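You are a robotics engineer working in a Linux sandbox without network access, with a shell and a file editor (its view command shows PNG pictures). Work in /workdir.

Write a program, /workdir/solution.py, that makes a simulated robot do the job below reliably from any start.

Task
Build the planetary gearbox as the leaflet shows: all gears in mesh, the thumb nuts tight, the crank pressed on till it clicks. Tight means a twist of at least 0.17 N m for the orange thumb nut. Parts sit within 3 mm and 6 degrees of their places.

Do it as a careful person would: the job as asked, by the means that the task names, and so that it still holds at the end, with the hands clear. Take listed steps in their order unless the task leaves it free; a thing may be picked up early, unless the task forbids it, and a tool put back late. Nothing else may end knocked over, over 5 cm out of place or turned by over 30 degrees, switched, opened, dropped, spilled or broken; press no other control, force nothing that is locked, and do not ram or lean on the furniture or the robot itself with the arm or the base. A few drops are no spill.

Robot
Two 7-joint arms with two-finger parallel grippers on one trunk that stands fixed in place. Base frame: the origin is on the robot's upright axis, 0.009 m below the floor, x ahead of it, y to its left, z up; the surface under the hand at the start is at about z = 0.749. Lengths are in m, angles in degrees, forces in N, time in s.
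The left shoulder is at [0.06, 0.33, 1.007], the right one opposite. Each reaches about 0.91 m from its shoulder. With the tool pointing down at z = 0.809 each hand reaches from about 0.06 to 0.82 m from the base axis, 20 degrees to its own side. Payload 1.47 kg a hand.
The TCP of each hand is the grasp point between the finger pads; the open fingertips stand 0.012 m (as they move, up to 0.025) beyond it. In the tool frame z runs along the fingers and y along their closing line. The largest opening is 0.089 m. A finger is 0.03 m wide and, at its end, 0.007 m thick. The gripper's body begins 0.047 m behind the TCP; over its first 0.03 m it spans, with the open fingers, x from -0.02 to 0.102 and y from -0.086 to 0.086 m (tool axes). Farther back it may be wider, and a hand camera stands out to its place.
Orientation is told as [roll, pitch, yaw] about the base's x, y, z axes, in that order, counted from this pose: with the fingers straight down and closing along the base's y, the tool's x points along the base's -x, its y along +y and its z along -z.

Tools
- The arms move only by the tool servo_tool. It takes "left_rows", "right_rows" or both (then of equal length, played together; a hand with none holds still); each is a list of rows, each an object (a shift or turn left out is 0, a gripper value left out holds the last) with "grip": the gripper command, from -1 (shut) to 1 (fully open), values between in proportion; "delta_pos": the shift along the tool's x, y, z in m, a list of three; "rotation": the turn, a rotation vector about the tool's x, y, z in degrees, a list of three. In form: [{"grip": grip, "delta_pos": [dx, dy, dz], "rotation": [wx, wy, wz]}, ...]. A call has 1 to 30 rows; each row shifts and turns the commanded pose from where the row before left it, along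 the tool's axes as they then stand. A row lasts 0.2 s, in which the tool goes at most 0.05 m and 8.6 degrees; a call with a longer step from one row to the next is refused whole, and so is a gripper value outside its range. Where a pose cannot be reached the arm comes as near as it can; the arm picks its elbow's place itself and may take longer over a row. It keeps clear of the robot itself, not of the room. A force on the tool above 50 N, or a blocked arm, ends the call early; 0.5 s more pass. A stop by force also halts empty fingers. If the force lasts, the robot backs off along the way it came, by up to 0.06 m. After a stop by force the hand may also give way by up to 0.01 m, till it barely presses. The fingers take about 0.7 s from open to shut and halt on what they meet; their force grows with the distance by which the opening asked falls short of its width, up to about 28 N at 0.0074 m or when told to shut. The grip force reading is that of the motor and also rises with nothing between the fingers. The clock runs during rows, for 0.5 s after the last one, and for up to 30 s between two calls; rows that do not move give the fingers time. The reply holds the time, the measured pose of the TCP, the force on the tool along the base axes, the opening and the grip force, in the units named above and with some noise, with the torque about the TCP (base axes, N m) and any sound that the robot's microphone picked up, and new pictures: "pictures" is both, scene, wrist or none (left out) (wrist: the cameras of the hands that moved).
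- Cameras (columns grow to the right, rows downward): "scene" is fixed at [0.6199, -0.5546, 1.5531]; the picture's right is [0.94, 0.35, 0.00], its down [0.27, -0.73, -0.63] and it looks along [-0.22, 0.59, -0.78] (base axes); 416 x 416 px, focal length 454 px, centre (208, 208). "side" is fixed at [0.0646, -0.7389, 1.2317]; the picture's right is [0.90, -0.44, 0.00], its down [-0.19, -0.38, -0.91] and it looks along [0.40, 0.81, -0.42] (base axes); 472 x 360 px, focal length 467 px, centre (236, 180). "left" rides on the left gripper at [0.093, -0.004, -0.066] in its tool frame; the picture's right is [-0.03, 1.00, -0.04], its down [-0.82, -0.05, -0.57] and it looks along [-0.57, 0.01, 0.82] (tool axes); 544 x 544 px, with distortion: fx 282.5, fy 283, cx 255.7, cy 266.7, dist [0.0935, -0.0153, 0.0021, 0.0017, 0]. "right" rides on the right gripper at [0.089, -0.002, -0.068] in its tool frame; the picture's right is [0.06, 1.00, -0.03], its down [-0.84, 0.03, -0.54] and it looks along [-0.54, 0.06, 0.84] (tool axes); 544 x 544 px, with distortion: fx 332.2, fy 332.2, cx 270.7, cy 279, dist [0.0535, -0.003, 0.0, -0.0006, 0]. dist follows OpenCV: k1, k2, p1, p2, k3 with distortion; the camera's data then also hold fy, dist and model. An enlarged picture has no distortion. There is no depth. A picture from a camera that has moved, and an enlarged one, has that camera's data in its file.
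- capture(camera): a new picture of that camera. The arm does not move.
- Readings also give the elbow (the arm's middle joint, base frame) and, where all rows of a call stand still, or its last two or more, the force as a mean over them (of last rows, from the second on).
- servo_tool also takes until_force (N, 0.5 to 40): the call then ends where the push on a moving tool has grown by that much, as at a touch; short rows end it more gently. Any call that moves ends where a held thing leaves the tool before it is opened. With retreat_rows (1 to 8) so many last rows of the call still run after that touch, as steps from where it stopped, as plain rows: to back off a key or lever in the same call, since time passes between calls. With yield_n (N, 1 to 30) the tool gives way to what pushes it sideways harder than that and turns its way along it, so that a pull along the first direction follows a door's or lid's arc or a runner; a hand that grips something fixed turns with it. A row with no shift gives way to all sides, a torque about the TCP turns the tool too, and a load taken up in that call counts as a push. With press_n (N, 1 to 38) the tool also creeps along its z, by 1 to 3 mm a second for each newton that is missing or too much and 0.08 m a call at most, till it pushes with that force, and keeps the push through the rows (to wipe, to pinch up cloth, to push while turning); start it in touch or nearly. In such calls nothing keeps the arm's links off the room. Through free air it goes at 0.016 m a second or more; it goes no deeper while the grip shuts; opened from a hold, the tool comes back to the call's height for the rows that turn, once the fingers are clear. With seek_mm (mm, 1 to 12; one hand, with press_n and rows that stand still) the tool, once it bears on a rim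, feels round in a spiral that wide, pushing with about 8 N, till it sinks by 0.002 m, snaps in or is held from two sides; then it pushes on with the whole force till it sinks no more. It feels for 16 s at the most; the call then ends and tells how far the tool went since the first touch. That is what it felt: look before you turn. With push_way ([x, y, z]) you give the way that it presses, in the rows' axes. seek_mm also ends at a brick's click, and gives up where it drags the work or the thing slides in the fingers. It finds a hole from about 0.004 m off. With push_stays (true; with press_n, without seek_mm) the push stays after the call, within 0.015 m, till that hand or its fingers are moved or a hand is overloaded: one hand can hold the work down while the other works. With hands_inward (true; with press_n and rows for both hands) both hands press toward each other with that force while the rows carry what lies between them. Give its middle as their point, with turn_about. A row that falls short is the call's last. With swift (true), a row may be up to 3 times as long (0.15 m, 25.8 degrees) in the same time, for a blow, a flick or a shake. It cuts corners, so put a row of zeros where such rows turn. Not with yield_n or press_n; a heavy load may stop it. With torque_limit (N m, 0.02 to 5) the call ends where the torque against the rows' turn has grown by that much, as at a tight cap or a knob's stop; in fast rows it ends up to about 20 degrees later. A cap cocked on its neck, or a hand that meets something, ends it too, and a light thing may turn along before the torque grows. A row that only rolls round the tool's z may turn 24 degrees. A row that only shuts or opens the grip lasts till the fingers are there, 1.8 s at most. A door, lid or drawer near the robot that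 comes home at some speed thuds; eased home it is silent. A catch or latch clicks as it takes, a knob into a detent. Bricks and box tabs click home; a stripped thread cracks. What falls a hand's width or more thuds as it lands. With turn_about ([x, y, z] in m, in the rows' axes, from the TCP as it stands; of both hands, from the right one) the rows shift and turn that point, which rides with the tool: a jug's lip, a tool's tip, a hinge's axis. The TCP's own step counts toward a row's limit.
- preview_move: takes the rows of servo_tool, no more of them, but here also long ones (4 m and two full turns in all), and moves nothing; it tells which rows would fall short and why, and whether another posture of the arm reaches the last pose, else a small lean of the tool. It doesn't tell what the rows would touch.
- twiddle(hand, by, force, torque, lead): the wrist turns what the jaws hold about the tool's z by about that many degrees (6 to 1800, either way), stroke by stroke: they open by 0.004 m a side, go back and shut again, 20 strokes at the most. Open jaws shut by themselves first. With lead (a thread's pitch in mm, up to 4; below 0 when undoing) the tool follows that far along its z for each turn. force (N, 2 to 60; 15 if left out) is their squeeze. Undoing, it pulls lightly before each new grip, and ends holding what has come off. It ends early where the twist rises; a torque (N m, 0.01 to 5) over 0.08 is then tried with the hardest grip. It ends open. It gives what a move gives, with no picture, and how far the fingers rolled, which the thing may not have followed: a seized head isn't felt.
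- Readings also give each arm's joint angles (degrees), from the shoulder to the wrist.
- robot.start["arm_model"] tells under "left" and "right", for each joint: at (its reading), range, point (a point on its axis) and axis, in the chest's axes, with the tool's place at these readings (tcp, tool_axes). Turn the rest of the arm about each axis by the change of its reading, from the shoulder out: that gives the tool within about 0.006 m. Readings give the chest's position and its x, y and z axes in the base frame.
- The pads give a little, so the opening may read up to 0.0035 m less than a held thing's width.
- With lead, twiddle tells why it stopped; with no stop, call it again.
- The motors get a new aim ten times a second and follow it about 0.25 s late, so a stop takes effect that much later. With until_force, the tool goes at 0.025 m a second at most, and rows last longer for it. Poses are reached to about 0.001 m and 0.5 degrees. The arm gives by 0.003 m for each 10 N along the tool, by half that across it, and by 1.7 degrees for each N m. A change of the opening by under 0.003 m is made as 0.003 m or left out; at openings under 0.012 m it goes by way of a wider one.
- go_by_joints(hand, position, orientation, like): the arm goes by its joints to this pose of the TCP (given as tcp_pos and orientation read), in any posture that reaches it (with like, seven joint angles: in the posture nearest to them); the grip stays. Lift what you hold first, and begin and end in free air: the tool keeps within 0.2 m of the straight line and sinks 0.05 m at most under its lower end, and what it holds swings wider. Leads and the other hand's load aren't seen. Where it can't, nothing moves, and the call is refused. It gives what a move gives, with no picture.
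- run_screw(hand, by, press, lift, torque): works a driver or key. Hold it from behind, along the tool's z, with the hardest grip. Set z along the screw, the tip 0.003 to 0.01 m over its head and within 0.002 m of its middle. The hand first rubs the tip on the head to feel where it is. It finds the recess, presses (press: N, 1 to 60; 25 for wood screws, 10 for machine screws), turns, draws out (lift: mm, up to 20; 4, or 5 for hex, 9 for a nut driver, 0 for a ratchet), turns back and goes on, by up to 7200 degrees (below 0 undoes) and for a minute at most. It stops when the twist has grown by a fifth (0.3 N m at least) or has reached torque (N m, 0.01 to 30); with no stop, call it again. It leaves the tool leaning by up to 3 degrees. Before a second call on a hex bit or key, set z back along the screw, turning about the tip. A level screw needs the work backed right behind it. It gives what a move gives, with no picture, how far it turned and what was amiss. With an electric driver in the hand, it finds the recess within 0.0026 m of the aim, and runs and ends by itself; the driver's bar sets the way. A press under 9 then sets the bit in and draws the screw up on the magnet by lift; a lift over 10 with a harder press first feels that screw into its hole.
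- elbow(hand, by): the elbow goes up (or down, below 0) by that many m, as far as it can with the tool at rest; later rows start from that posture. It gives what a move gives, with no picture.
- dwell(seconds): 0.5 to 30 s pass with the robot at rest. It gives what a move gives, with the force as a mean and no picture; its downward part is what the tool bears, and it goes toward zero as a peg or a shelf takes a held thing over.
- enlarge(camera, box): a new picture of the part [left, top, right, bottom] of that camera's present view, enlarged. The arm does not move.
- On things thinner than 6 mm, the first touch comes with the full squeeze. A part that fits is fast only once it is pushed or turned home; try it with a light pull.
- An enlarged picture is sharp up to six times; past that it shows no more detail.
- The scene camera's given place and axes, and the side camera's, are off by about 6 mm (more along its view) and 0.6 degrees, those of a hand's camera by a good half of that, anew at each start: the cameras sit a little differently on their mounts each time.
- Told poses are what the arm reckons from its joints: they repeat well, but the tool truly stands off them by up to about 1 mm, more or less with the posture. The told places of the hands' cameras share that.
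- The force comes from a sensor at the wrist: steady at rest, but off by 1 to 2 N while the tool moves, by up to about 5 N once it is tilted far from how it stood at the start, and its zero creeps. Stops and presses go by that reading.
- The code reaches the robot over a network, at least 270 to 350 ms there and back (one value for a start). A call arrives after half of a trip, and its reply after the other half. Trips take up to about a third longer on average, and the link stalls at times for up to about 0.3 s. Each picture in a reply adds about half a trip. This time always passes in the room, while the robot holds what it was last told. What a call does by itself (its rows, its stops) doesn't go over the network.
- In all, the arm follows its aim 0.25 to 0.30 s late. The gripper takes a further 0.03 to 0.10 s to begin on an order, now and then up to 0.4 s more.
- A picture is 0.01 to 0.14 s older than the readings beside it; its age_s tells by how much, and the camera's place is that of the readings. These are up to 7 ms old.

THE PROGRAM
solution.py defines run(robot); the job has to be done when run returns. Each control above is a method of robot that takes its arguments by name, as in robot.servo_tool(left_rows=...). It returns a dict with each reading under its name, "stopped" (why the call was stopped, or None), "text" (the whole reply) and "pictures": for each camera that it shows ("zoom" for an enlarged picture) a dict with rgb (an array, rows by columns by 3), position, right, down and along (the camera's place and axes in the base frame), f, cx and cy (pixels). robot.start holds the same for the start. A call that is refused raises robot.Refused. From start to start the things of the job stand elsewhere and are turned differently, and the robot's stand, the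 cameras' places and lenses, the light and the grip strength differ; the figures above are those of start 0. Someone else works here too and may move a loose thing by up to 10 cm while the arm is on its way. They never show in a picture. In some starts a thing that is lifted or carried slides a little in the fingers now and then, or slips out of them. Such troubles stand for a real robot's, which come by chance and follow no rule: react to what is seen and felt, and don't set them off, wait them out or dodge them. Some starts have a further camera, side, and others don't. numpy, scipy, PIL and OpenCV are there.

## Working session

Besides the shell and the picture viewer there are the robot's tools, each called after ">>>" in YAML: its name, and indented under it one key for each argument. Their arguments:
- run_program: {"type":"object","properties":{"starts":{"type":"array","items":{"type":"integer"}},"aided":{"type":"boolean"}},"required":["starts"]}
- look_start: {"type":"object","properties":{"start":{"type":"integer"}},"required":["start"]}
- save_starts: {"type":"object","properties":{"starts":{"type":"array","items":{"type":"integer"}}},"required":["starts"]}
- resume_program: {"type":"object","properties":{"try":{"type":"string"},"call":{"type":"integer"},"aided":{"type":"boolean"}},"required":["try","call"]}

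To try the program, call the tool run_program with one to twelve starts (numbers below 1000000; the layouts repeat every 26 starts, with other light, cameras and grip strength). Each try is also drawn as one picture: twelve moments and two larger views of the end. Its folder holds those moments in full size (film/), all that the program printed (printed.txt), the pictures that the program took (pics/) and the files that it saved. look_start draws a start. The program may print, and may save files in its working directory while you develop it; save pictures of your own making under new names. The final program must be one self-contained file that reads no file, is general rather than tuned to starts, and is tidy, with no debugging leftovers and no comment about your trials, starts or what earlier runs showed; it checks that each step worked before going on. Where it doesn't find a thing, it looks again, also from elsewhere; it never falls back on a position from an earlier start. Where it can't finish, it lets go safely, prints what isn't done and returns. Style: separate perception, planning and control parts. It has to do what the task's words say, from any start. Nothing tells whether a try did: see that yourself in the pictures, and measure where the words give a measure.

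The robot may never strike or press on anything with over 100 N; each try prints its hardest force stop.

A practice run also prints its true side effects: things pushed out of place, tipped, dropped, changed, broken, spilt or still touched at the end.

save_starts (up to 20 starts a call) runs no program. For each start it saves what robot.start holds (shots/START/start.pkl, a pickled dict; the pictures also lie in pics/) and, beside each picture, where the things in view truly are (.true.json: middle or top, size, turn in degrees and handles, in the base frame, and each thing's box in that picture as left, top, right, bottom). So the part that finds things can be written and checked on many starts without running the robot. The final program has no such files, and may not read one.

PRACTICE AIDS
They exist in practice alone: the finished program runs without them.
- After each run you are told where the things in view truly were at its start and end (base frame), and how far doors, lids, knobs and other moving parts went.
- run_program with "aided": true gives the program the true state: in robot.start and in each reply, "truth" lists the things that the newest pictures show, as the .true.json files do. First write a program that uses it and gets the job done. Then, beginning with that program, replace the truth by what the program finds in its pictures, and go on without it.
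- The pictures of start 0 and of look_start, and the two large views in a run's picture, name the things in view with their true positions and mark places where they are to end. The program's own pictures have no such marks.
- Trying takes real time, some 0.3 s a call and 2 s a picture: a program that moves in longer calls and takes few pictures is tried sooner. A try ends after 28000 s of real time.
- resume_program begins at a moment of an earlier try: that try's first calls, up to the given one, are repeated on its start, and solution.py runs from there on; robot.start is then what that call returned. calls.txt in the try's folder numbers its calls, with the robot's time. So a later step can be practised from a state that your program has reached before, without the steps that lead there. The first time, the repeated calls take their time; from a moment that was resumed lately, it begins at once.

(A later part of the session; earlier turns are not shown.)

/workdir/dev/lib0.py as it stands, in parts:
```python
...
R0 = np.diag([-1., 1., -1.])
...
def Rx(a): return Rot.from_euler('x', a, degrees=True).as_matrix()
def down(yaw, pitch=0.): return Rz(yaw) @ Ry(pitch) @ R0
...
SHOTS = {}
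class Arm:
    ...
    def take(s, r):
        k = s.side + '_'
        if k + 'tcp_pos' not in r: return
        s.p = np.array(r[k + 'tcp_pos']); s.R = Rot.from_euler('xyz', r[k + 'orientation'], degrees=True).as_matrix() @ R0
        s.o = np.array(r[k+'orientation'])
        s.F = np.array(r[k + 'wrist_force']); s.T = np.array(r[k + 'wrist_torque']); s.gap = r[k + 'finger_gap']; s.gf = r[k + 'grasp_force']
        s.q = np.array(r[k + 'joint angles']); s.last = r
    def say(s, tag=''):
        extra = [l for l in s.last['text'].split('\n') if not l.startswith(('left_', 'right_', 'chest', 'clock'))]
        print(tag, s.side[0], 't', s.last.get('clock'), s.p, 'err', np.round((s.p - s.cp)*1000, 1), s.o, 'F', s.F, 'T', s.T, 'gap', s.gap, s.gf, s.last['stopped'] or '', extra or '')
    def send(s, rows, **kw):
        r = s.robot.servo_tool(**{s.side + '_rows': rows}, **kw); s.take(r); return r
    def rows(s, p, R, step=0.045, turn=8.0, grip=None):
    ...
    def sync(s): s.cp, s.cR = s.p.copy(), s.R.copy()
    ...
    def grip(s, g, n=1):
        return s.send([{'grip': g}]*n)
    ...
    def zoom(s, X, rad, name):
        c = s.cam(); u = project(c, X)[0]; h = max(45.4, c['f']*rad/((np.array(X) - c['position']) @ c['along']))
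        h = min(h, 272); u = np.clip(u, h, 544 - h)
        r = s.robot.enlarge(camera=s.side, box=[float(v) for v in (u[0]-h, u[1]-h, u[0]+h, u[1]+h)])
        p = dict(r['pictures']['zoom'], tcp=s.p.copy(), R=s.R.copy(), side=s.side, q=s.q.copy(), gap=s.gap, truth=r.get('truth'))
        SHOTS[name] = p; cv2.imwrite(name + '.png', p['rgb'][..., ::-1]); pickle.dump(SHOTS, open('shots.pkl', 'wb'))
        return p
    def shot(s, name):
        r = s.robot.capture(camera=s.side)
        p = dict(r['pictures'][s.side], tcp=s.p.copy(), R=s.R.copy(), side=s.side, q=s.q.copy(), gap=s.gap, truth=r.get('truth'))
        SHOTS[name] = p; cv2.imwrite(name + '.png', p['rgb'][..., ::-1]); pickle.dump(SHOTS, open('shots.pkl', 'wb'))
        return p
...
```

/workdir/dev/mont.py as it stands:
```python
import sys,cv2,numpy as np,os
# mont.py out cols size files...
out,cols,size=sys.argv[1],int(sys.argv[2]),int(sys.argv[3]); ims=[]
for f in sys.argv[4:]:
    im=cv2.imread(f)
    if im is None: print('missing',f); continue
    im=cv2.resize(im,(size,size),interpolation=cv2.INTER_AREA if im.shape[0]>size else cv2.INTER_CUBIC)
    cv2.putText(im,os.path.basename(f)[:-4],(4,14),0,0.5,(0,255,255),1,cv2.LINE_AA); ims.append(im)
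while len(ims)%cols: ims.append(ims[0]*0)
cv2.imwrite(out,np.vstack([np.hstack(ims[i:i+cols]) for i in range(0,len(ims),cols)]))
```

View /workdir/v/a.png

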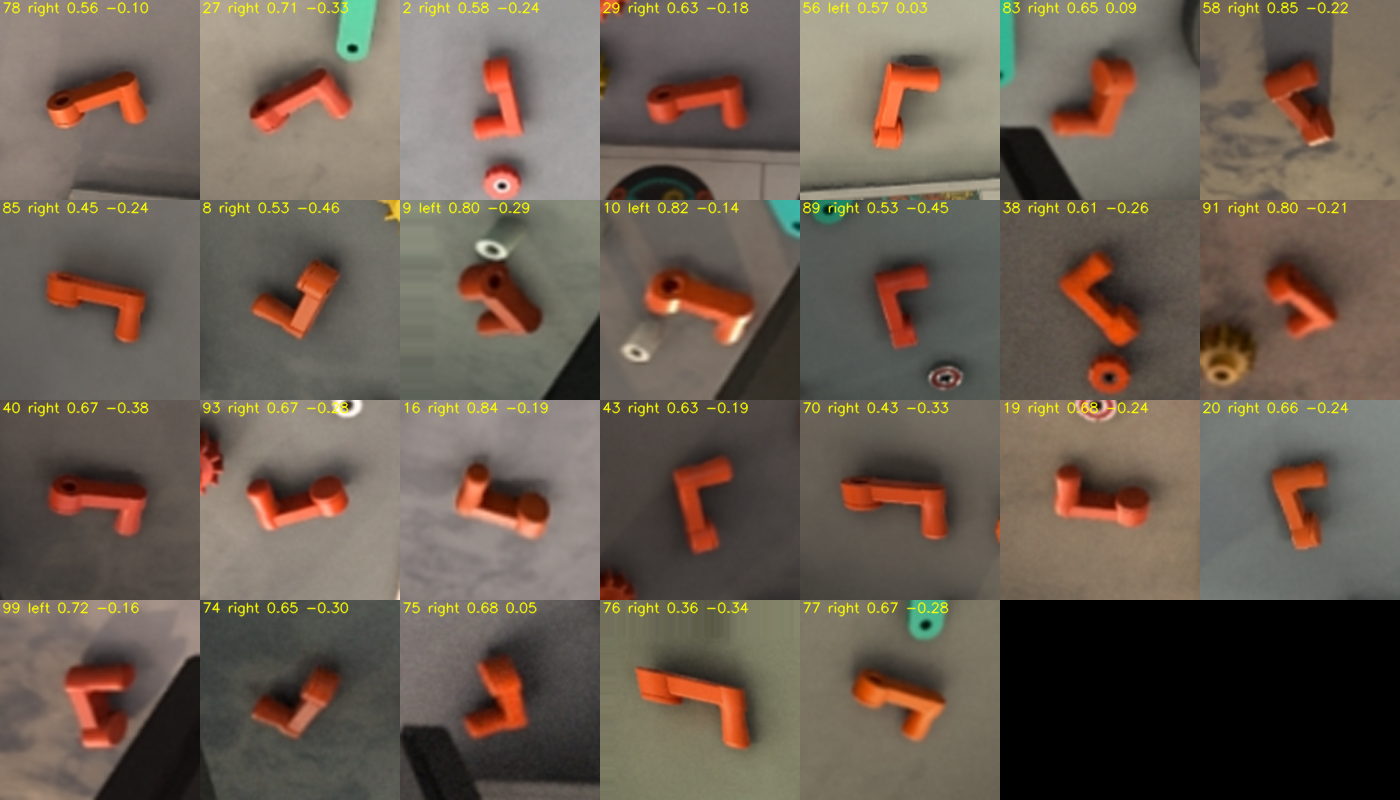

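```bash
cd /workdir && cat >> dev/lib0.py <<'EOF'
_log = open('log.txt', 'w'); _print = print
def print(*a): _print(*a, file=_log, flush=True)
SH = {'left': np.array([0.06, 0.33]), 'right': np.array([0.06, -0.33])}
def wrap(a): return (a + 180) % 360 - 180
def azim(side, p): d = p[:2] - SH[side]; return np.degrees(np.arctan2(d[1], d[0]))
def split(side, p, R):
    z = R[:, 2]; ax = np.cross([0, 0, -1.], z); n = np.linalg.norm(ax)
    lean = ax/n*np.arctan2(n, -z[2]) if n > 1e-9 else np.zeros(3)
    F = Rot.from_rotvec(-lean).as_matrix() @ R @ R0
    return np.r_[p, lean, wrap(np.degrees(np.arctan2(F[1, 0], F[0, 0])) - azim(side, p) - 180)]
def join(side, v): return v[:3], Rot.from_rotvec(v[3:6]).as_matrix() @ down(v[6] + azim(side, v[:3]) + 180)
def go(A, *poses, step=0.045, rest=1, **kw):
    A.sync(); rows = []
    for p, R in poses:
        p = np.array(p, float); R = A.cR if R is None else R
        a, b = split(A.side, A.cp, A.cR), split(A.side, p, R)
        n = int(max(1, np.ceil(np.linalg.norm(p - A.cp)/step), np.ceil((abs(b[6] - a[6] + azim(A.side, p) - azim(A.side, A.cp)) + np.degrees(np.linalg.norm(b[3:6] - a[3:6])))/7.5)))
        for i in range(1, n + 1): rows += A.rows(*join(A.side, a + (b - a)*i/n), step=0.049, turn=8.5)
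    rows += [{'delta_pos': [0, 0, 0]}]*rest
    for i in range(0, len(rows), 30):
        r = A.send(rows[i:i+30], **kw)
        if r['stopped'] or 'out of reach' in r['text']:
            A.say('!!'); break
    return r
def gap(A, g): return A.grip(float(np.clip(2*g/0.089 - 1, -1, 1)))
EOF
cat > dev/e2.py <<'EOF'
def run(robot):
    L, R = Arm(robot, 'left'), Arm(robot, 'right')
    zt = 0.749; U = np.array([0, 0, 1.])
    home = {'left': ([0.36, 0.25, 1.0], down(90)), 'right': ([0.36, -0.25, 1.0], down(-90))}
    go(L, home['left']); go(R, home['right'])
    X = np.array([0.481, -0.103, zt + 0.007])
    for A in (R, L):
        az = azim(A.side, X)
        for i, (tw, h, off, tilt) in enumerate([(-140, .09, -0.01, 0), (-70, .09, -0.01, 0), (0, .09, -0.01, 0), (0, .16, 0.03, 0), (0, .09, -0.07, 0), (0, .1, -0.05, -25), (70, .09, -0.01, 0), (70, .12, 0.04, 15), (140, .09, -0.01, 0)]):
            Rm = down(az + 180 + tw); p = X + h*U + Rm[:, 0]*off
            go(A, (p, down(az + 180 + tw, -tilt))); A.say('cal'); print(A.q); A.zoom(X, 0.018, f'cal_{A.side}_{i}')
        p0 = A.p.copy(); Rm = A.R
        for d in ([0,0,0],[0.0003,0,0],[0.0006,0,0],[0.0003,0,0],[0,0,0],[0,0.001,0],[0,0,0],[0,0,0.001],[0,0,0],[0,0,0]):
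            go(A, (p0 + d, Rm), rest=0); A.say('small')
        spot = np.array([0.36, -0.21, zt]) if A is R else np.array([0.56, 0.125, zt])
        Rm = down(-170 if A is R else 150) if A is L else down(-20)
        if A is L: Rm = down(-60)
        go(A, (spot + 0.13*U, Rm))
        for g in (0.06, 0.04, 0.03, 0.02, 0.01, 0.0):
            gap(A, g); A.say('gap %g' % g); go(A, (spot + 0.035*U, Rm))
            if g in (0.03, 0.0): A.shot(f'fing_{A.side}_{g}')
            go(A, (spot + 0.01*U, Rm), step=0.001 if g > 0.025 else 0.004, until_force=2.0)
            A.take(robot.dwell(seconds=0.5)); A.say('dwell')
            go(A, (spot + 0.035*U, Rm))
        go(A, (spot + 0.13*U, Rm), home[A.side]); gap(A, 0.089)
    # gripper from the side
    go(R, ([0.45, -0.2, 1.1], Rx(30) @ down(90)))
    for yaw, g in ((180, 0.089), (180, 0.025), (90, 0.025), (90, 0.089)):
        go(L, ([0.45, 0.12, 0.92], down(yaw))); gap(L, g); L.say('side'); p = R.zoom(L.p + 0.09*U, 0.14, f'grip_{yaw}_{g}'); p['other'] = (L.p, L.R, L.gap)
        if g < 0.03: p = R.zoom(L.p + 0.01*U, 0.03, f'gripz_{yaw}_{g}'); p['other'] = (L.p, L.R, L.gap)
    def show(A, B, name, xy, tip, w, yaw, rad, centre=None):
        s = 1 if A is L else -1
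        p = np.array([*xy, zt + tip + 0.024]); Rm = down(yaw)
        go(A, ([*xy, 0.9], Rm)); gap(A, w + 0.014); go(A, (p + 0.02*U, Rm)); go(A, (p, Rm), step=0.01); A.grip(-1); A.say(name + ' held')
        c = Rm.T @ (np.array([*(xy if centre is None else centre), zt + 0.005]) - p)
        go(A, ([*xy, 0.9], Rm)); A.zoom(A.p + A.R @ c, rad, name + '_hand')
        for tilt in (95, 25):
            go(A, ([0.45, -0.02*s, 1.0], Rx(-tilt*s) @ down(90*s))); q = B.zoom(A.p + A.R @ c, rad, f'{name}_under{tilt}'); q['other'] = (A.p, A.R, A.gap, c)
        go(A, ([0.45, 0.05*s, 0.97], down(90*s)), ([*xy, 0.9], Rm)); go(A, (p + 0.01*U, Rm)); go(A, (p, Rm), step=0.005); gap(A, w + 0.014); A.say(name + ' put'); go(A, ([*xy, 0.9], Rm))
    go(R, ([0.45, -0.15, 1.07], Rx(30) @ down(90)))
    show(L, R, 'planet', (0.446, 0.21), 0.018, 0.017, 90, 0.03)
    a = np.radians(-50); show(L, R, 'carrier', (0.552 + 0.026*np.cos(a), 0.223 + 0.026*np.sin(a)), 0.002, 0.02, 130, 0.05, (0.552, 0.223))
    show(L, R, 'spacer', (0.518, 0.326), 0.006, 0.015, 90, 0.02)
    show(L, R, 'bearing', (0.327, 0.186), 0.0015, 0.022, 60, 0.02)
    go(R, home['right']); go(L, ([0.45, 0.15, 1.07], Rx(-30) @ down(-90))); gap(L, 0.089)
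    show(R, L, 'sun', (0.339, -0.303), 0.02, 0.017, -90, 0.04)
    go(R, ([0.385, -0.125, 0.84], down(-90))); q = R.zoom(np.array([0.39, -0.12, zt + 0.01]), 0.025, 'nutfind')
    pickle.dump(SHOTS, open('shots.pkl', 'wb'))
EOF
cat dev/lib0.py dev/e2.py > solution.py
```

```text
(no output)
```

>>> run_program:
  starts: [0]
  aided: true

```text
start 0: the program ran to its end; ended at 404 s after 233 calls; force stops 0; side effects: none; picture: runs/010_start0/film.png
truly, at the start (base frame, m): gearbox base middle [0.431, 0.039, 0.787], turned -78.0 degrees; red bearing middle [0.481, -0.103, 0.753], turned 104.0 degrees; red bearing middle [0.359, -0.085, 0.753], turned 155.0 degrees; red bearing middle [0.281, 0.07, 0.753], turned 145.0 degrees; red bearing middle [0.327, 0.186, 0.753], turned -36.0 degrees; red bearing middle [0.261, 0.213, 0.753], turned 35.0 degrees; planet carrier middle [0.552, 0.223, 0.758], turned -50.0 degrees; ring gear middle [0.371, 0.31, 0.761], turned -157.0 degrees; planet gear middle [0.557, 0.023, 0.762], turned 29.0 degrees; planet gear middle [0.593, 0.384, 0.762], turned -69.0 degrees; planet gear middle [0.446, 0.21, 0.762], turned 35.0 degrees; sun gear middle [0.339, -0.303, 0.777], turned 14.0 degrees; three-armed bridge middle [0.473, -0.217, 0.754], turned -99.0 degrees; white spacer middle [0.518, 0.326, 0.758], turned 168.0 degrees; white spacer middle [0.631, -0.175, 0.758], turned -167.0 degrees; white spacer middle [0.324, -0.042, 0.758], turned 93.0 degrees
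truly, at the end (base frame, m): gearbox base middle [0.431, 0.039, 0.787], turned -78.0 degrees; red bearing middle [0.481, -0.103, 0.753], turned 104.0 degrees; red bearing middle [0.359, -0.085, 0.753], turned 155.0 degrees; red bearing middle [0.281, 0.07, 0.753], turned 145.0 degrees; red bearing middle [0.327, 0.185, 0.753], turned -36.0 degrees; red bearing middle [0.261, 0.213, 0.753], turned 35.0 degrees; planet carrier middle [0.553, 0.222, 0.758], turned -50.0 degrees; ring gear middle [0.371, 0.31, 0.761], turned -157.0 degrees; planet gear middle [0.557, 0.023, 0.762], turned 29.0 degrees; planet gear middle [0.593, 0.384, 0.762], turned -69.0 degrees; planet gear middle [0.446, 0.21, 0.762], turned 36.0 degrees; sun gear middle [0.339, -0.303, 0.777], turned 14.0 degrees; three-armed bridge middle [0.473, -0.217, 0.754], turned -99.0 degrees; white spacer middle [0.518, 0.327, 0.758], turned 167.0 degrees; white spacer middle [0.631, -0.175, 0.758], turned -167.0 degrees; white spacer middle [0.324, -0.042, 0.758], turned 93.0 degrees
```

```bash
cd /workdir; D=$(ls -d runs/* | tail -1); echo $D; sed -E "s/,? ?\"(left|right) joints allow[^\"]*\"//; s/  +/ /g" $D/log.txt | grep -v '^cal\|^\[\|^small l\|^gap.* l \|^dwell l' | cut -c1-260
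```

```text
runs/010_start0
small r t 40.6 [ 0.4912 -0.1053 0.8461] err [-0.1 -0.1 0. ] [ -0.1 -0.2 -11.6] F [0.1 0.1 0.2] T [0. 0.01 0.01] gap 0.089 0.0 []
small r t 41.7 [ 0.4912 -0.1053 0.8461] err [-0.4 -0.1 0. ] [ -0.1 -0.2 -11.6] F [0.1 0. 0.1] T [0.01 0.02 0.01] gap 0.089 0.1 []
small r t 42.8 [ 0.492 -0.1049 0.8461] err [0.1 0.3 0. ] [ -0.1 -0.2 -11.6] F [0. 0.1 0. ] T [-0.01 -0.01 0.01] gap 0.089 0.1 []
small r t 43.9 [ 0.492 -0.1049 0.8461] err [0.4 0.3 0. ] [ -0.1 -0.2 -11.6] F [-0.1 0. -0.1] T [ 0.01 -0.02 0.01] gap 0.089 0.1 []
small r t 45.0 [ 0.4911 -0.1054 0.8463] err [-0.2 -0.2 0.2] [ -0.1 -0.2 -11.6] F [-0.1 -0.1 -0.1] T [ 0.01 -0.02 0.01] gap 0.089 0.1 []
small r t 46.1 [ 0.4908 -0.1043 0.8451] err [-0.5 -0.1 -1. ] [ -0.1 -0.2 -11.6] F [-0.1 0. -0.1] T [ 0. -0.01 0. ] gap 0.089 0.0 []
small r t 47.3 [ 0.4924 -0.105 0.8462] err [1.1 0.2 0.1] [ -0.1 -0.2 -11.7] F [0. 0. 0.1] T [0. 0. 0.] gap 0.089 0.0 []
small r t 48.5 [ 0.4907 -0.1057 0.8475] err [-0.6 -0.5 0.4] [ -0.1 -0.2 -11.6] F [ 0.2 -0.1 -0.1] T [0.01 0.04 0. ] gap 0.089 0.1 []
small r t 49.6 [ 0.491 -0.1056 0.8462] err [-0.3 -0.4 0.1] [ -0.1 -0.2 -11.6] F [0.1 0. 0.1] T [0. 0.02 0.01] gap 0.089 0.1 []
small r t 50.7 [ 0.492 -0.1051 0.8462] err [0.7 0.1 0.1] [ -0.1 -0.2 -11.6] F [ 0. -0.2 0. ] T [0.02 0. 0. ] gap 0.089 0.0 []
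gap 0.06 r t 54.2 [ 0.3595 -0.2095 0.8786] err [-0.5 0.5 -0.4] [ 0.1 0.1 -19.9] F [0.3 0. 0.1] T [0.01 0.04 0. ] gap 0.0602 0.3 []
!! r t 59.9 [ 0.3606 -0.2102 0.7704] err [ 0.6 -0.2 11.4] [ 0.1 0.1 -19.9] F [ 0.2 -0.1 0.1] T [0.02 0.04 0. ] gap 0.0602 0.0 stopped in row 16 (right hand): the force on the tool changed by as much as was asked; the commanded pose now lies on the row's line, 
dwell r t 61.3 [ 0.3607 -0.2102 0.7704] err [ 0.7 -0.2 11.4] [ 0.1 0.1 -19.9] F [ 0.2 -0.1 0. ] T [0.03 0.03 0. ] gap 0.0602 0.1 
gap 0.04 r t 64.3 [ 0.3595 -0.2096 0.7841] err [-0.5 0.4 0.1] [ -0.3 -0.2 -19.9] F [-0.1 -0.3 0.1] T [ 0.05 -0.01 0.02] gap 0.04 0.0 []
!! r t 69.0 [ 0.3602 -0.2101 0.7736] err [ 0.2 -0.1 14.6] [ 0.1 0.1 -19.9] F [ 0. -0.3 0.2] T [0.05 0. 0.01] gap 0.04 0.2 stopped in row 12 (right hand): the force on the tool changed by as much as was asked; the commanded pose now lies on the row's line, as f
dwell r t 70.3 [ 0.3602 -0.2101 0.7736] err [ 0.2 -0.1 14.6] [ 0.1 0.1 -19.9] F [ 0.1 -0.1 0.2] T [0.02 0.01 0.01] gap 0.04 0.0 
gap 0.03 r t 73.0 [ 0.3599 -0.2103 0.7838] err [-0.1 -0.3 -0.2] [ 0.1 0.1 -19.9] F [-0.1 -0.2 -0.2] T [ 0.04 -0.02 0. ] gap 0.0301 0.1 []
!! r t 78.1 [ 0.3604 -0.2101 0.7745] err [ 0.4 -0.1 15.5] [ -0.1 -0.1 -20.2] F [ 0. -0.4 0.4] T [0.07 0. 0. ] gap 0.0301 0.1 stopped in row 12 (right hand): the force on the tool changed by as much as was asked; the commanded pose now lies on the row's line, a
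dwell r t 79.5 [ 0.3604 -0.21 0.7745] err [ 0.4 0. 15.5] [ -0.1 -0.1 -20.1] F [-0.1 -0.5 0.2] T [0.08 0. 0. ] gap 0.0301 0.1 
gap 0.02 r t 82.2 [ 0.36 -0.2102 0.7836] err [ 0. -0.2 -0.4] [ 0.3 0.2 -20.1] F [ 0.2 -0.3 -0.2] T [0.05 0.03 0.01] gap 0.0198 0.1 []
!! r t 85.2 [ 0.3593 -0.2103 0.7744] err [-0.7 -0.3 15.4] [ -0.1 -0.1 -19.7] F [-0.5 -0.2 1.7] T [0.07 0.05 0.02] gap 0.0198 0.0 stopped in row 5 (right hand): the force on the tool changed by as much as was asked; the commanded pose now lies on the row's line
dwell r t 86.6 [ 0.3595 -0.2103 0.7744] err [-0.5 -0.3 15.4] [ -0.1 -0.1 -19.8] F [ 0.2 -0.3 0.3] T [0.04 0.01 0.01] gap 0.0198 0.1 
gap 0.01 r t 89.2 [ 0.3605 -0.2099 0.784 ] err [0.5 0.1 0. ] [ -0.1 -0.1 -20.2] F [-0.1 0. -0.1] T [0. 0. 0.01] gap 0.0099 0.0 []
!! r t 92.4 [ 0.3597 -0.2102 0.7745] err [-0.3 -0.2 15.5] [ 0.2 0.3 -19.9] F [-0.3 -0.2 1.2] T [0.02 0.01 0. ] gap 0.0099 0.0 stopped in row 5 (right hand): the force on the tool changed by as much as was asked; the commanded pose now lies on the row's line, a
dwell r t 93.8 [ 0.3598 -0.2101 0.7745] err [-0.2 -0.1 15.5] [ 0.3 0.3 -19.8] F [ 0.1 -0.3 0.2] T [0.05 0.01 0. ] gap 0.0099 0.0 
gap 0 r t 96.5 [ 0.36 -0.2091 0.7838] err [ 0. 0.9 -0.2] [ -0.1 0. -20. ] F [ 0. -0.2 0.1] T [0.03 0. 0. ] gap 0.0 22.7 []
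!! r t 100.3 [ 0.3602 -0.2101 0.7735] err [ 0.2 -0.1 14.5] [ -0.1 0. -20. ] F [ 0.5 -0.3 1.1] T [0.03 0.06 0.01] gap 0.0 22.5 stopped in row 5 (right hand): the force on the tool changed by as much as was asked; the commanded pose now lies on the row's line, a
dwell r t 101.6 [ 0.3601 -0.2101 0.7735] err [ 0.1 -0.1 14.5] [ -0.1 0. -20. ] F [ 0.3 -0.2 0.3] T [0.03 0.05 0.01] gap 0.0 22.8 
!! l t 160.1 [0.56 0.1252 0.7701] err [ 0. 0.2 11.1] [ 0. 0.3 -59.9] F [-0.1 0.1 0.4] T [-0.01 -0.01 0. ] gap 0.0602 0.1 stopped in row 17 (left hand): the force on the tool changed by as much as was asked; the commanded pose now lies on the row's line, as far
!! l t 169.2 [0.5605 0.1246 0.7733] err [ 0.5 -0.4 14.3] [ -0.1 -0.2 -59.9] F [-0.1 0. 0.4] T [-0.02 -0.03 -0.01] gap 0.04 0.0 stopped in row 13 (left hand): the force on the tool changed by as much as was asked; the commanded pose now lies on the row's line, 
!! l t 178.9 [0.5608 0.1254 0.7741] err [ 0.8 0.4 15.1] [ -0.1 -0.2 -59.9] F [-0.2 -0.1 0.1] T [-0.03 -0.03 -0.01] gap 0.0301 0.0 stopped in row 13 (left hand): the force on the tool changed by as much as was asked; the commanded pose now lies on the row's lin
!! l t 186.0 [0.5596 0.1256 0.7743] err [-0.4 0.6 15.3] [ -0.1 -0.2 -59.9] F [-0.1 0.4 0.4] T [-0.05 0. 0.01] gap 0.0198 0.0 stopped in row 5 (left hand): the force on the tool changed by as much as was asked; the commanded pose now lies on the row's line, as 
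!! l t 193.4 [0.5603 0.1246 0.7742] err [ 0.3 -0.4 15.2] [ 0. 0.1 -60.1] F [-0.5 0.1 0.6] T [-0.01 -0.05 0.01] gap 0.0099 0.2 stopped in row 5 (left hand): the force on the tool changed by as much as was asked; the commanded pose now lies on the row's line, as
!! l t 201.3 [0.5602 0.1255 0.7734] err [ 0.2 0.5 14.4] [ 0. 0.1 -60.1] F [-0.1 -0.1 0.8] T [-0.02 -0.03 0. ] gap 0.0 23.6 stopped in row 5 (left hand): the force on the tool changed by as much as was asked; the commanded pose now lies on the row's line, as fa
side l t 226.2 [0.4492 0.1198 0.9194] err [-0.8 -0.2 -0.6] [ -0.1 -0.1 -180. ] F [0.2 0.1 0.1] T [-0.02 0.02 -0.01] gap 0.089 0.0 []
side l t 229.8 [0.4505 0.12 0.9195] err [ 0.5 0. -0.5] [ -0.2 -0.1 -180. ] F [ 0. -0.1 0.1] T [ 0. -0.01 -0.01] gap 0.025 0.1 []
side l t 235.8 [0.4501 0.1201 0.92 ] err [0.1 0.1 0. ] [-0.1 0.2 90.1] F [-0.1 0.1 0. ] T [-0.01 -0.03 -0.02] gap 0.025 0.1 []
side l t 240.1 [0.4502 0.1197 0.9202] err [ 0.2 -0.3 0.2] [ 0. -0.2 90.1] F [-0.1 -0.2 0.2] T [ 0.03 -0.04 -0.01] gap 0.089 0.0 []
planet held l t 250.5 [0.4471 0.2101 0.7914] err [1.1 0.1 0.4] [ 0. 0.4 89.8] F [0.2 0.2 0.2] T [-0.04 -0.02 0. ] gap 0.0179 28.0 []
planet put l t 268.2 [0.446 0.2104 0.7904] err [ 0. 0.4 -0.6] [ 0. 0.2 90.1] F [-0.2 0.2 0. ] T [-0.02 -0.04 -0.01] gap 0.0304 0.1 []
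carrier held l t 278.4 [0.5689 0.2038 0.7753] err [0.2 0.7 0.3] [ 0.3 0. 130. ] F [0. 0.1 0. ] T [-0.02 0. 0. ] gap 0.0198 27.8 []
carrier put l t 297.6 [0.5691 0.2033 0.7757] err [0.4 0.2 0.7] [ 0.2 0.2 129.9] F [-0.1 0.3 0. ] T [-0.06 -0.02 0. ] gap 0.0339 0.0 []
spacer held l t 307.9 [0.5187 0.3261 0.779 ] err [0.7 0.1 0. ] [ 0.1 -0.3 90. ] F [-0.1 0.2 -0.1] T [-0.04 -0.03 0. ] gap 0.0147 28.0 []
spacer put l t 326.1 [0.5183 0.3268 0.779 ] err [0.3 0.8 0. ] [ 0.2 0.2 89.8] F [0.2 0.1 0.2] T [-0.02 0.02 -0.01] gap 0.0288 0.0 []
bearing held l t 336.2 [0.3274 0.1862 0.7746] err [0.4 0.2 0.1] [ 0.1 0.1 60.1] F [0.5 0.2 1. ] T [-0.03 -0.01 0. ] gap 0.0221 28.3 []
bearing put l t 354.9 [0.3268 0.1853 0.7743] err [-0.2 -0.7 -0.2] [ 0. 0. 60.1] F [-0.1 0.1 0.2] T [-0.03 -0.03 0. ] gap 0.0358 0.1 []
sun held r t 381.1 [ 0.3391 -0.3033 0.7935] err [ 0.1 -0.3 0.5] [ 0.1 0.3 -90.1] F [0. 0.2 0.1] T [-0.02 -0.02 0.02] gap 0.016 28.0 []
sun put r t 399.3 [ 0.3394 -0.3034 0.7933] err [ 0.4 -0.4 0.3] [ -0.1 -0.2 -90. ] F [0.1 0. 0.4] T [0.01 0.01 0.02] gap 0.0304 0.1 []
```

```bash
cd /workdir/runs/010_start0; grep -m1 '!!' log.txt | cut -c130-900; python3 ../../dev/mont.py ../../v/a.png 5 380 grip_*.png gripz*.png fing_right_0.03.png planet_hand.png bearing_hand.png sun_hand.png planet_under*.png carrier_under95.png sun_under*.png
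```

```text
.0 stopped in row 16 (right hand): the force on the tool changed by as much as was asked; the commanded pose now lies on the row's line, as far along as the tool got ["right joints allow a turn about the tool's z of: [360.0, -30.0]", "stopped in row 16 (right hand): the force on the tool changed by as much as was asked; the commanded pose now lies on the row's line, as far along as the tool got"]
```

View /workdir/v/a.png

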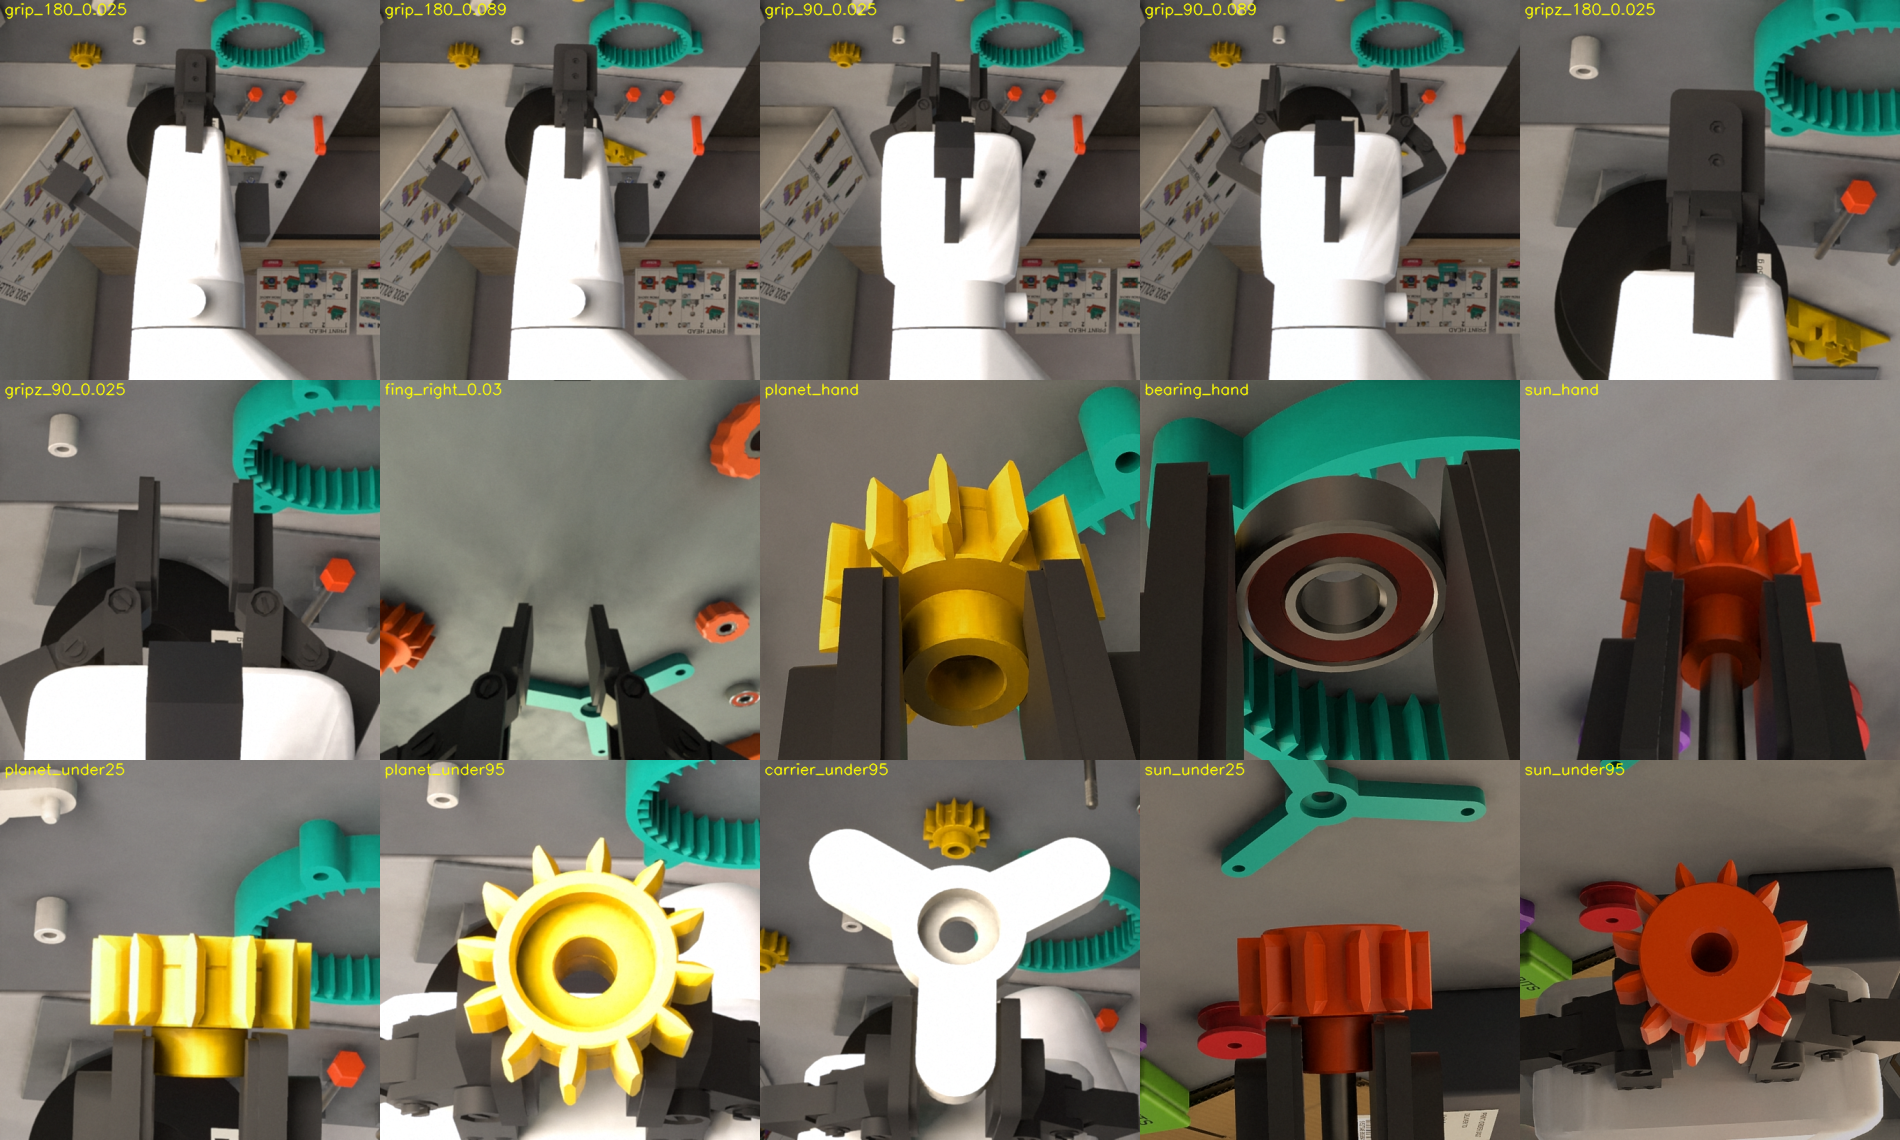

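```bash
cd /workdir && cat > dev/meas.py <<'EOF'
import numpy as np, cv2, pickle
from scipy.spatial.transform import Rotation as Rot
from scipy.optimize import least_squares
np.set_printoptions(precision=3,suppress=True,linewidth=200)
S6=pickle.load(open('/workdir/runs/006_start0/shots.pkl','rb')); S10=pickle.load(open('/workdir/runs/010_start0/shots.pkl','rb'))
def cam(p,c):
    A=np.c_[p['right'],p['down'],p['along']]; u,_,v=np.linalg.svd(A); A=u@v
    return p['position']+A@c[:3]*1e-3, A@Rot.from_rotvec(c[3:6],degrees=True).as_matrix()
def proj(p,c,X):
    o,A=cam(p,c); Y=(X-o)@A; return np.c_[p['cx']-.5+p['f']*Y[:,0]/Y[:,2],p['cy']-.5+p['f']*Y[:,1]/Y[:,2]]
def back(p,c,uv,z):
    o,A=cam(p,c); uv=np.atleast_2d(uv); d=np.c_[(uv[:,0]+.5-p['cx'])/p['f'],(uv[:,1]+.5-p['cy'])/p['f'],np.ones(len(uv))]@A.T
    return o+d*((z-o[2])/d[:,2])[:,None]
def refine(p,uv,n,W=4):
    im=cv2.GaussianBlur(p['rgb'].astype(np.float32),(0,0),0.7); s=np.arange(-W-.5,W+.75,.25)
    P=(uv[:,None]+n[:,None]*s[None,:,None]).astype(np.float32)
    pr=cv2.remap(im,P[...,0],P[...,1],cv2.INTER_CUBIC); g=np.linalg.norm(pr[:,4:]-pr[:,:-4],axis=2); k=g.argmax(1)
    ok=(k>0)&(k<g.shape[1]-1)&(uv.min(1)>W+2)&(uv.max(1)<541-W)&(g.max(1)>2.5)
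    return (uv+n*s[2:-2][k][:,None])[ok]
def redring(p):
    f=p['rgb'].astype(float); m=((f[...,0]-f[...,1])/(f[...,0]+f[...,1]+20)>0.2).astype(np.uint8)
    cs,_=cv2.findContours(m,cv2.RETR_LIST,cv2.CHAIN_APPROX_NONE); cs=sorted(cs,key=cv2.contourArea)[::-1][:2]; out=[]
    for c in cs:
        uv=c[::4,0].astype(float); n=uv-uv.mean(0); n/=np.linalg.norm(n,axis=1)[:,None]; out.append(refine(p,uv,n,3))
    return out
if __name__=='__main__':
    CAL={}
    for side in ('right','left'):
        V=[p for k,p in S10.items() if k.startswith('cal_'+side)]; E=[redring(p) for p in V]
        def res(x,V=V,E=E):
            return np.concatenate([np.linalg.norm(back(p,x[:6],e[j],x[8]/1e3)[:,:2]*1e3-x[6:8],axis=1)-x[9+j] for p,e in zip(V,E) for j in (0,1)])
        r=least_squares(res,np.r_[np.zeros(6),481,-103,756,9.6,6],loss='soft_l1',f_scale=0.1); print(side,r.x,res(r.x).std()); CAL[side]=r.x[:6]
        for p,e in zip(V,E):
            q=least_squares(lambda y:res(np.r_[r.x[:6],y,r.x[8:]],[p],[e]),r.x[6:8],loss='soft_l1',f_scale=0.05)
            q3=least_squares(lambda y:res(np.r_[r.x[:6],y,r.x[9:]],[p],[e]),r.x[6:9],loss='soft_l1',f_scale=0.05)
            print('   ',q.x-r.x[6:8],q3.x-r.x[6:9],q.fun.std().round(3),p['q'])
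    pickle.dump(CAL,open('dev/cal0.pkl','wb'))
EOF
python3 dev/meas.py
```

```text
right [  -2.31    -2.136   -4.524    0.459    0.114    0.371  481.477 -102.519  755.318    9.392    5.965] 0.10174112677408702
    [-0.05  -0.048] [-0.051 -0.051  0.005] 0.064 [ 21.   12.6   8.3 122.8  -3.   44.8 143. ]
    [-0.009 -0.022] [ 0.235 -0.226  0.627] 0.092 [ 14.2  10.9  15.5 125.4  -3.8  44.1  74. ]
    [-0.007  0.016] [0.021 0.032 0.065] 0.065 [  7.1  10.1  21.6 126.9  -5.1  43.9   3.4]
    [0.029 0.065] [0.082 0.094 0.115] 0.073 [  7.7  10.7  21.7 113.3  -4.6  56.5   3.6]
    [-0.007 -0.002] [-0.027 -0.015 -0.173] 0.115 [  6.6  -0.8  21.7 139.8  -0.2  40.9  -0.1]
    [-0.051  0.005] [-0.07  -0.023 -0.957] 0.087 [ 10.7  -7.6  20.1 156.4  12.4   6.2  -9. ]
    [-0.11   0.035] [-0.132  0.155  0.245] 0.066 [  8.8  11.2  18.7 125.4  -5.1  44.1 -67.5]
    [ 0.159 -0.095] [ 0.15  -0.04   0.062] 0.087 [ 20.1  16.6  19.4 111.7 -20.5  62.  -48. ]
    [0.101 0.044] [-0.     0.057  0.207] 0.07 [   1.    13.9   27.5  122.8   -9.3   45.1 -134.1]
left [  -0.966   -0.437    4.064    0.154    0.112   -0.226  481.043 -102.756  756.029    9.412    5.928] 0.11921098941227759
    [-0.091  0.033] [-0.181  0.035  0.174] 0.064 [  51.4   34.4   -7.9   89.7    5.6   56.2 -144.1]
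    [-0.037 -0.011] [-0.017  0.043 -0.11 ] 0.07 [ 61.3  33.6 -20.1  93.1  13.2  55.7 -78.9]
    [-0.004  0.017] [ 0.113 -0.088  0.288] 0.092 [ 72.   35.3 -32.3  94.4  21.7  56.7 -13.8]
    [ 0.024 -0.013] [ 0.243 -0.218  0.545] 0.137 [ 68.4  39.4 -33.3  75.7  21.6  71.3 -11.5]
    [-0.008 -0.001] [-0.003 -0.003  0.035] 0.127 [ 77.8  24.5 -35.1 110.8  18.   50.2 -12.3]
    [0.15  0.152] [ 0.06   0.163 -1.479] 0.109 [ 79.5  15.8 -31.4 130.1  28.4  12.4 -21.6]
    [-0.038  0.045] [-0.092  0.016 -0.116] 0.072 [ 81.1  41.  -44.3  91.8  31.7  60.5  52.1]
    [ 0.026 -0.135] [ 0.081 -0.109  0.063] 0.089 [ 61.   46.  -37.2  72.8  38.8  80.6  44.3]
    [ 0.117 -0.06 ] [ 0.11  -0.003  0.111] 0.068 [ 85.6  48.8 -54.9  87.2  42.1  66.6 116.7]
```

```bash
cd /workdir && cat > dev/meas2.py <<'EOF'
import sys; sys.path.insert(0,'/workdir/dev')
from meas import *
CAL=pickle.load(open('/workdir/dev/cal0.pkl','rb'))
ZT={'right':748.7,'left':749.4}
def C(p): return CAL[p['side']]
def rect(p,xy,h,half,n=500,grid=5):
    g=(np.arange(n)+.5)/n*2*half-half; X,Y=np.meshgrid(xy[0]+g,xy[1]-g)
    uv=proj(p,C(p),np.c_[X.ravel(),Y.ravel(),np.full(n*n,ZT[p['side']]+h)]/1e3).astype(np.float32).reshape(n,n,2)
    im=cv2.remap(p['rgb'],uv[...,0],uv[...,1],cv2.INTER_CUBIC)[...,::-1].copy(); o=im.copy()
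    for t in np.arange(-(half//grid)*grid,half,grid):
        k=int((t+half)/2/half*n); c=(255,255,0) if t==0 else (255,255,255); cv2.line(o,(k,0),(k,n),c); cv2.line(o,(0,k),(n,k),c)
    return cv2.addWeighted(im,.8,o,.2,0)
def circle(names,xy,h,r,Ws=(10,6,3,2),fixh=False,S=S6,arc=None,quiet=False):
    V=[S[n] for n in names]; zt=ZT[V[0]['side']]; x=np.array([*xy,h,r],float); a=np.radians(np.arange(0,360,3.) if arc is None else arc)
    for W in Ws:
        E=[]
        for p in V:
            f=lambda a: proj(p,C(p),np.c_[x[0]+x[3]*np.cos(a),x[1]+x[3]*np.sin(a),0*a+x[2]+zt]/1e3)
            uv=f(a); t=f(a+1e-3)-uv; t/=np.linalg.norm(t,axis=1)[:,None]; E.append(refine(p,uv,t[:,::-1]*[1,-1],W))
        res=lambda y: np.concatenate([np.linalg.norm(back(p,C(p),e,(y[2]+zt)/1e3)[:,:2]*1e3-y[:2],axis=1)-y[3] for p,e in zip(V,E) if len(e)]+[np.full(300,(y[2]-h)*(1 if fixh else 0))])
        q=least_squares(res,x,loss='cauchy',f_scale=0.04*W); x=q.x
    if not quiet: print(names[0],'xy',x[:2].round(2),'h %.2f r %.2f'%tuple(x[2:]),'med %.2f'%np.median(abs(q.fun[:-300])),[len(e) for e in E])
    return x
def tri(obs):
    Ms=[];bs=[]
    for n,uv in obs:
        p=S6[n]; o,_=cam(p,C(p)); d=back(p,C(p),np.array(uv)*544/440-.5,0)[0]-o; d/=np.linalg.norm(d); M=np.eye(3)-np.outer(d,d); Ms.append(M); bs.append(M@o)
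    X=np.linalg.solve(sum(Ms),sum(bs))*1e3; X[2]-=ZT[p['side']]; return X
def at(n,uv,h): p=S6[n]; return back(p,C(p),np.array(uv)*544/440-.5,(ZT[p['side']]+h)/1e3)[0,:2]*1e3
N=lambda s:[k for k in S6 if k.startswith(s+'_')]
if __name__=='__main__':
    b=circle(N('bearing'),(481.4,-102.5),6.6,9.4,(3,2)); circle(N('bearing'),b[:2],7,10.6,(3,2)); circle(N('bearing'),b[:2],7,4.6,(3,2));circle(N('bearing'),b[:2],6.5,4.1,(3,2))
    s=circle(N('spacer'),at('spacer_top',(237,274),18),18,7.2); circle(N('spacer'),s[:2],18,4.4,(3,2));circle(N('spacer'),s[:2],17,3.4,(3,2))
    t=circle(N('sun'),at('sun_top',(233,196),56),56,2.5); u=circle(N('sun'),t[:2],17,14,(6,3,2)); circle(N('sun'),t[:2],27,7.8,(6,3,2))
    n=circle(N('nut'),at('nut_top',(242,275),10),10,3.2); circle(N('nut'),n[:2],10,11.3,(8,8)); circle(N('nut'),n[:2],10,5,(5,4))
    p=circle(N('planet'),at('planet_top',(230,215),25),25,5); circle(N('planet'),p[:2],25,8.5,(4,3,2)); circle(N('planet'),p[:2],16,14,(6,3,2))
    c=circle(N('carrier'),at('carrier_top',(230,178),10),10,4.8); circle(N('carrier'),c[:2],c[2],16)
    for uv in ((142,272),(349,225),(204,14)):
        q=circle(N('carrier'),at('carrier_top',uv,18.5),18.5,2.5,(5,3,2)); d=q[:2]-c[:2]; print('   pin',np.hypot(*d),np.degrees(np.arctan2(d[1],d[0])))
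    br=circle(N('bridge'),at('bridge_top',(193,102),9),9,11.8,(4,3,2)); circle(N('bridge'),br[:2],9,19,(4,3,2))
    for uv in ((15,169),(345,173),(190,368)):
        q=circle(N('bridge'),at('bridge_0',uv,9),9,3.6,(4,3,2)); d=q[:2]-br[:2]; a=np.degrees(np.arctan2(d[1],d[0])); print('   hole',np.hypot(*d),a); circle(N('bridge'),q[:2],9,9,(3,2),arc=a+np.arange(-80,80,4),fixh=True)
    rg=circle(N('ring'),(371,310),24,62,(5,3,2)); circle(N('ring'),rg[:2],24,57,(3,2))
    for uv in ((51,203),(408,110),(280,364)):
        q=circle(N('ring'),at('ring_0',uv,24),24,3.6,(4,3,2)); d=q[:2]-rg[:2]; a=np.degrees(np.arctan2(d[1],d[0])); print('   hole',np.hypot(*d),a); circle(N('ring'),q[:2],24,9,(3,2),arc=a+np.arange(-80,80,4),fixh=True)
    ba=circle(N('base'),(431,39),12,84,(5,3,2)); pin=circle(N('base')+['pin'],at('pin',(226,261),40),40,2.5,(4,3,2))
    for o in ([('base_0',(347,103)),('base_2',(151,401))],[('base_0',(30,297)),('base_2',(427,271))],[('base_0',(317,388)),('base_2',(87,124))]):
        X=tri(o); q=circle(N('base')+['stud0','stud1','stud2'],X[:2],X[2],1.8,(3,2)); d=q[:2]-ba[:2]; print('   stud',X,np.hypot(*d),np.degrees(np.arctan2(d[1],d[0])))
    print(tri([('base_0',(224,230)),('pin',(226,261))]))
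    ims=[rect(S6['planet_top'],p[:2],14,25),rect(S6['sun_top'],t[:2],14,25),rect(S6['nut_top'],n[:2],10,15),rect(S6['carrier_1'],c[:2],10,50,grid=10),rect(S6['ring_0'],rg[:2],24,85,grid=10),rect(S6['crank_top'],at('crank_top',(250,160),9),9,40)]
    cv2.imwrite('v/a.png',np.vstack([np.hstack(ims[:3]),np.hstack(ims[3:])]))
EOF
python3 dev/meas2.py
```

```text
bearing_top xy [ 481.45 -102.26] h 6.81 r 9.35 med 0.04 [120, 44, 104]
bearing_top xy [ 481.42 -102.23] h 7.23 r 10.60 med 0.06 [114, 44, 117]
bearing_top xy [ 481.39 -102.2 ] h 7.23 r 4.57 med 0.06 [111, 52, 119]
bearing_top xy [ 481.47 -102.28] h 6.49 r 3.95 med 0.05 [120, 43, 104]
spacer_top xy [323.82 -41.96] h 18.12 r 7.26 med 0.07 [103, 92, 89]
spacer_top xy [323.69 -41.73] h 18.34 r 4.37 med 0.06 [116, 95, 71]
spacer_top xy [323.7  -41.79] h 17.29 r 3.32 med 0.07 [120, 118, 101]
sun_top xy [ 339.23 -302.61] h 56.32 r 2.57 med 0.08 [103, 59, 110, 71]
sun_top xy [ 339.42 -302.56] h 18.00 r 14.71 med 0.08 [106, 62, 100, 102]
sun_top xy [ 338.9  -302.63] h 27.86 r 7.85 med 0.11 [93, 43, 40, 41]
nut_top xy [ 390.58 -123.05] h 9.49 r 3.39 med 0.04 [119, 46, 44]
nut_top xy [ 390.73 -123.3 ] h 11.02 r 11.72 med 0.27 [112, 84, 82]
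nut_top xy [ 390.7  -123.18] h 9.15 r 5.57 med 0.14 [106, 42, 38]
planet_top xy [446.44 210.07] h 25.16 r 5.14 med 0.03 [120, 74, 120]
planet_top xy [446.35 210.15] h 25.34 r 8.58 med 0.08 [116, 113, 115]
planet_top xy [446.48 210.  ] h 16.25 r 14.62 med 0.04 [101, 63, 83]
carrier_top xy [546.26 229.16] h 9.45 r 5.40 med 0.01 [94, 120, 120]
carrier_top xy [546.25 229.17] h 9.42 r 17.98 med 0.00 [61, 62, 61]
carrier_top xy [558.61 262.89] h 18.88 r 2.60 med 0.01 [117, 110, 112]
   pin 35.92336118919784 69.88847007281304
carrier_top xy [510.9 223. ] h 18.97 r 2.60 med 0.01 [116, 110, 120]
   pin 35.89147121764949 -170.11861281662777
carrier_top xy [569.29 201.63] h 18.92 r 2.60 med 0.04 [85, 119, 117]
   pin 35.89808119203554 -50.085318283619635
bridge_top xy [ 455.66 -213.81] h 9.43 r 11.14 med 0.08 [120, 120, 120]
bridge_top xy [ 455.63 -213.79] h 9.54 r 18.07 med 0.09 [66, 67, 75]
bridge_top xy [ 429.94 -147.75] h 9.46 r 3.33 med 0.06 [120, 120, 120]
   hole 70.89518286258476 111.26998527887612
bridge_top xy [ 429.98 -147.79] h 9.00 r 9.10 med 0.04 [18, 9, 29]
bridge_top xy [ 525.78 -224.61] h 9.61 r 3.23 med 0.09 [120, 120, 120]
   hole 70.95460522135025 -8.753080311607887
bridge_top xy [ 526.09 -224.8 ] h 9.00 r 9.09 med 0.13 [31, 39, 40]
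bridge_top xy [ 411.27 -269.02] h 9.62 r 3.25 med 0.11 [120, 120, 120]
   hole 70.83470411137958 -128.7974292089009
bridge_top xy [ 410.96 -269.59] h 9.00 r 8.99 med 0.13 [40, 40, 7]
ring_top xy [370.4  310.54] h 24.42 r 62.42 med 0.26 [36, 40, 48]
ring_top xy [370.64 310.77] h 24.17 r 57.18 med 0.31 [31, 53, 52]
ring_top xy [395.44 252.51] h 24.00 r 3.41 med 0.00 [120, 120, 120]
   hole 63.20308383197989 -66.65978945908245
ring_top xy [395.45 252.5 ] h 24.00 r 9.01 med 0.00 [40, 39, 38]
ring_top xy [296.8  325.86] h 24.03 r 3.41 med 0.01 [0, 120, 120]
   hole 75.17932818156727 168.23822728763517
ring_top xy [296.78 325.85] h 24.00 r 9.00 med 0.06 [0, 32, 40]
ring_top xy [409.67 374.69] h 23.87 r 3.36 med 0.00 [120, 120, 120]
   hole 75.21500742647187 58.53353023055141
ring_top xy [409.58 374.53] h 24.00 r 9.01 med 0.11 [40, 40, 38]
base_top xy [430.99  38.62] h 13.14 r 83.81 med 0.13 [76, 105, 108, 98]
base_top xy [431.01  38.66] h 40.06 r 2.63 med 0.09 [120, 115, 114, 120, 120]
base_top xy [500.36  53.45] h 74.94 r 2.02 med 0.06 [0, 101, 107, 120, 0, 61, 0]
   stud [500.635  53.546  74.006] 70.93740301591038 12.069203134934197
base_top xy [383.41  91.37] h 74.92 r 2.00 med 0.07 [114, 111, 101, 73, 0, 0, 0]
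   stud [383.452  91.484  73.149] 71.04113958355418 132.04844159893375
base_top xy [409.2  -28.71] h 75.19 r 2.02 med 0.08 [80, 105, 98, 108, 105, 0, 0]
   stud [409.586 -28.752  73.935] 70.76706419918354 -107.93758727262983
[431.579  39.106  38.942]
```

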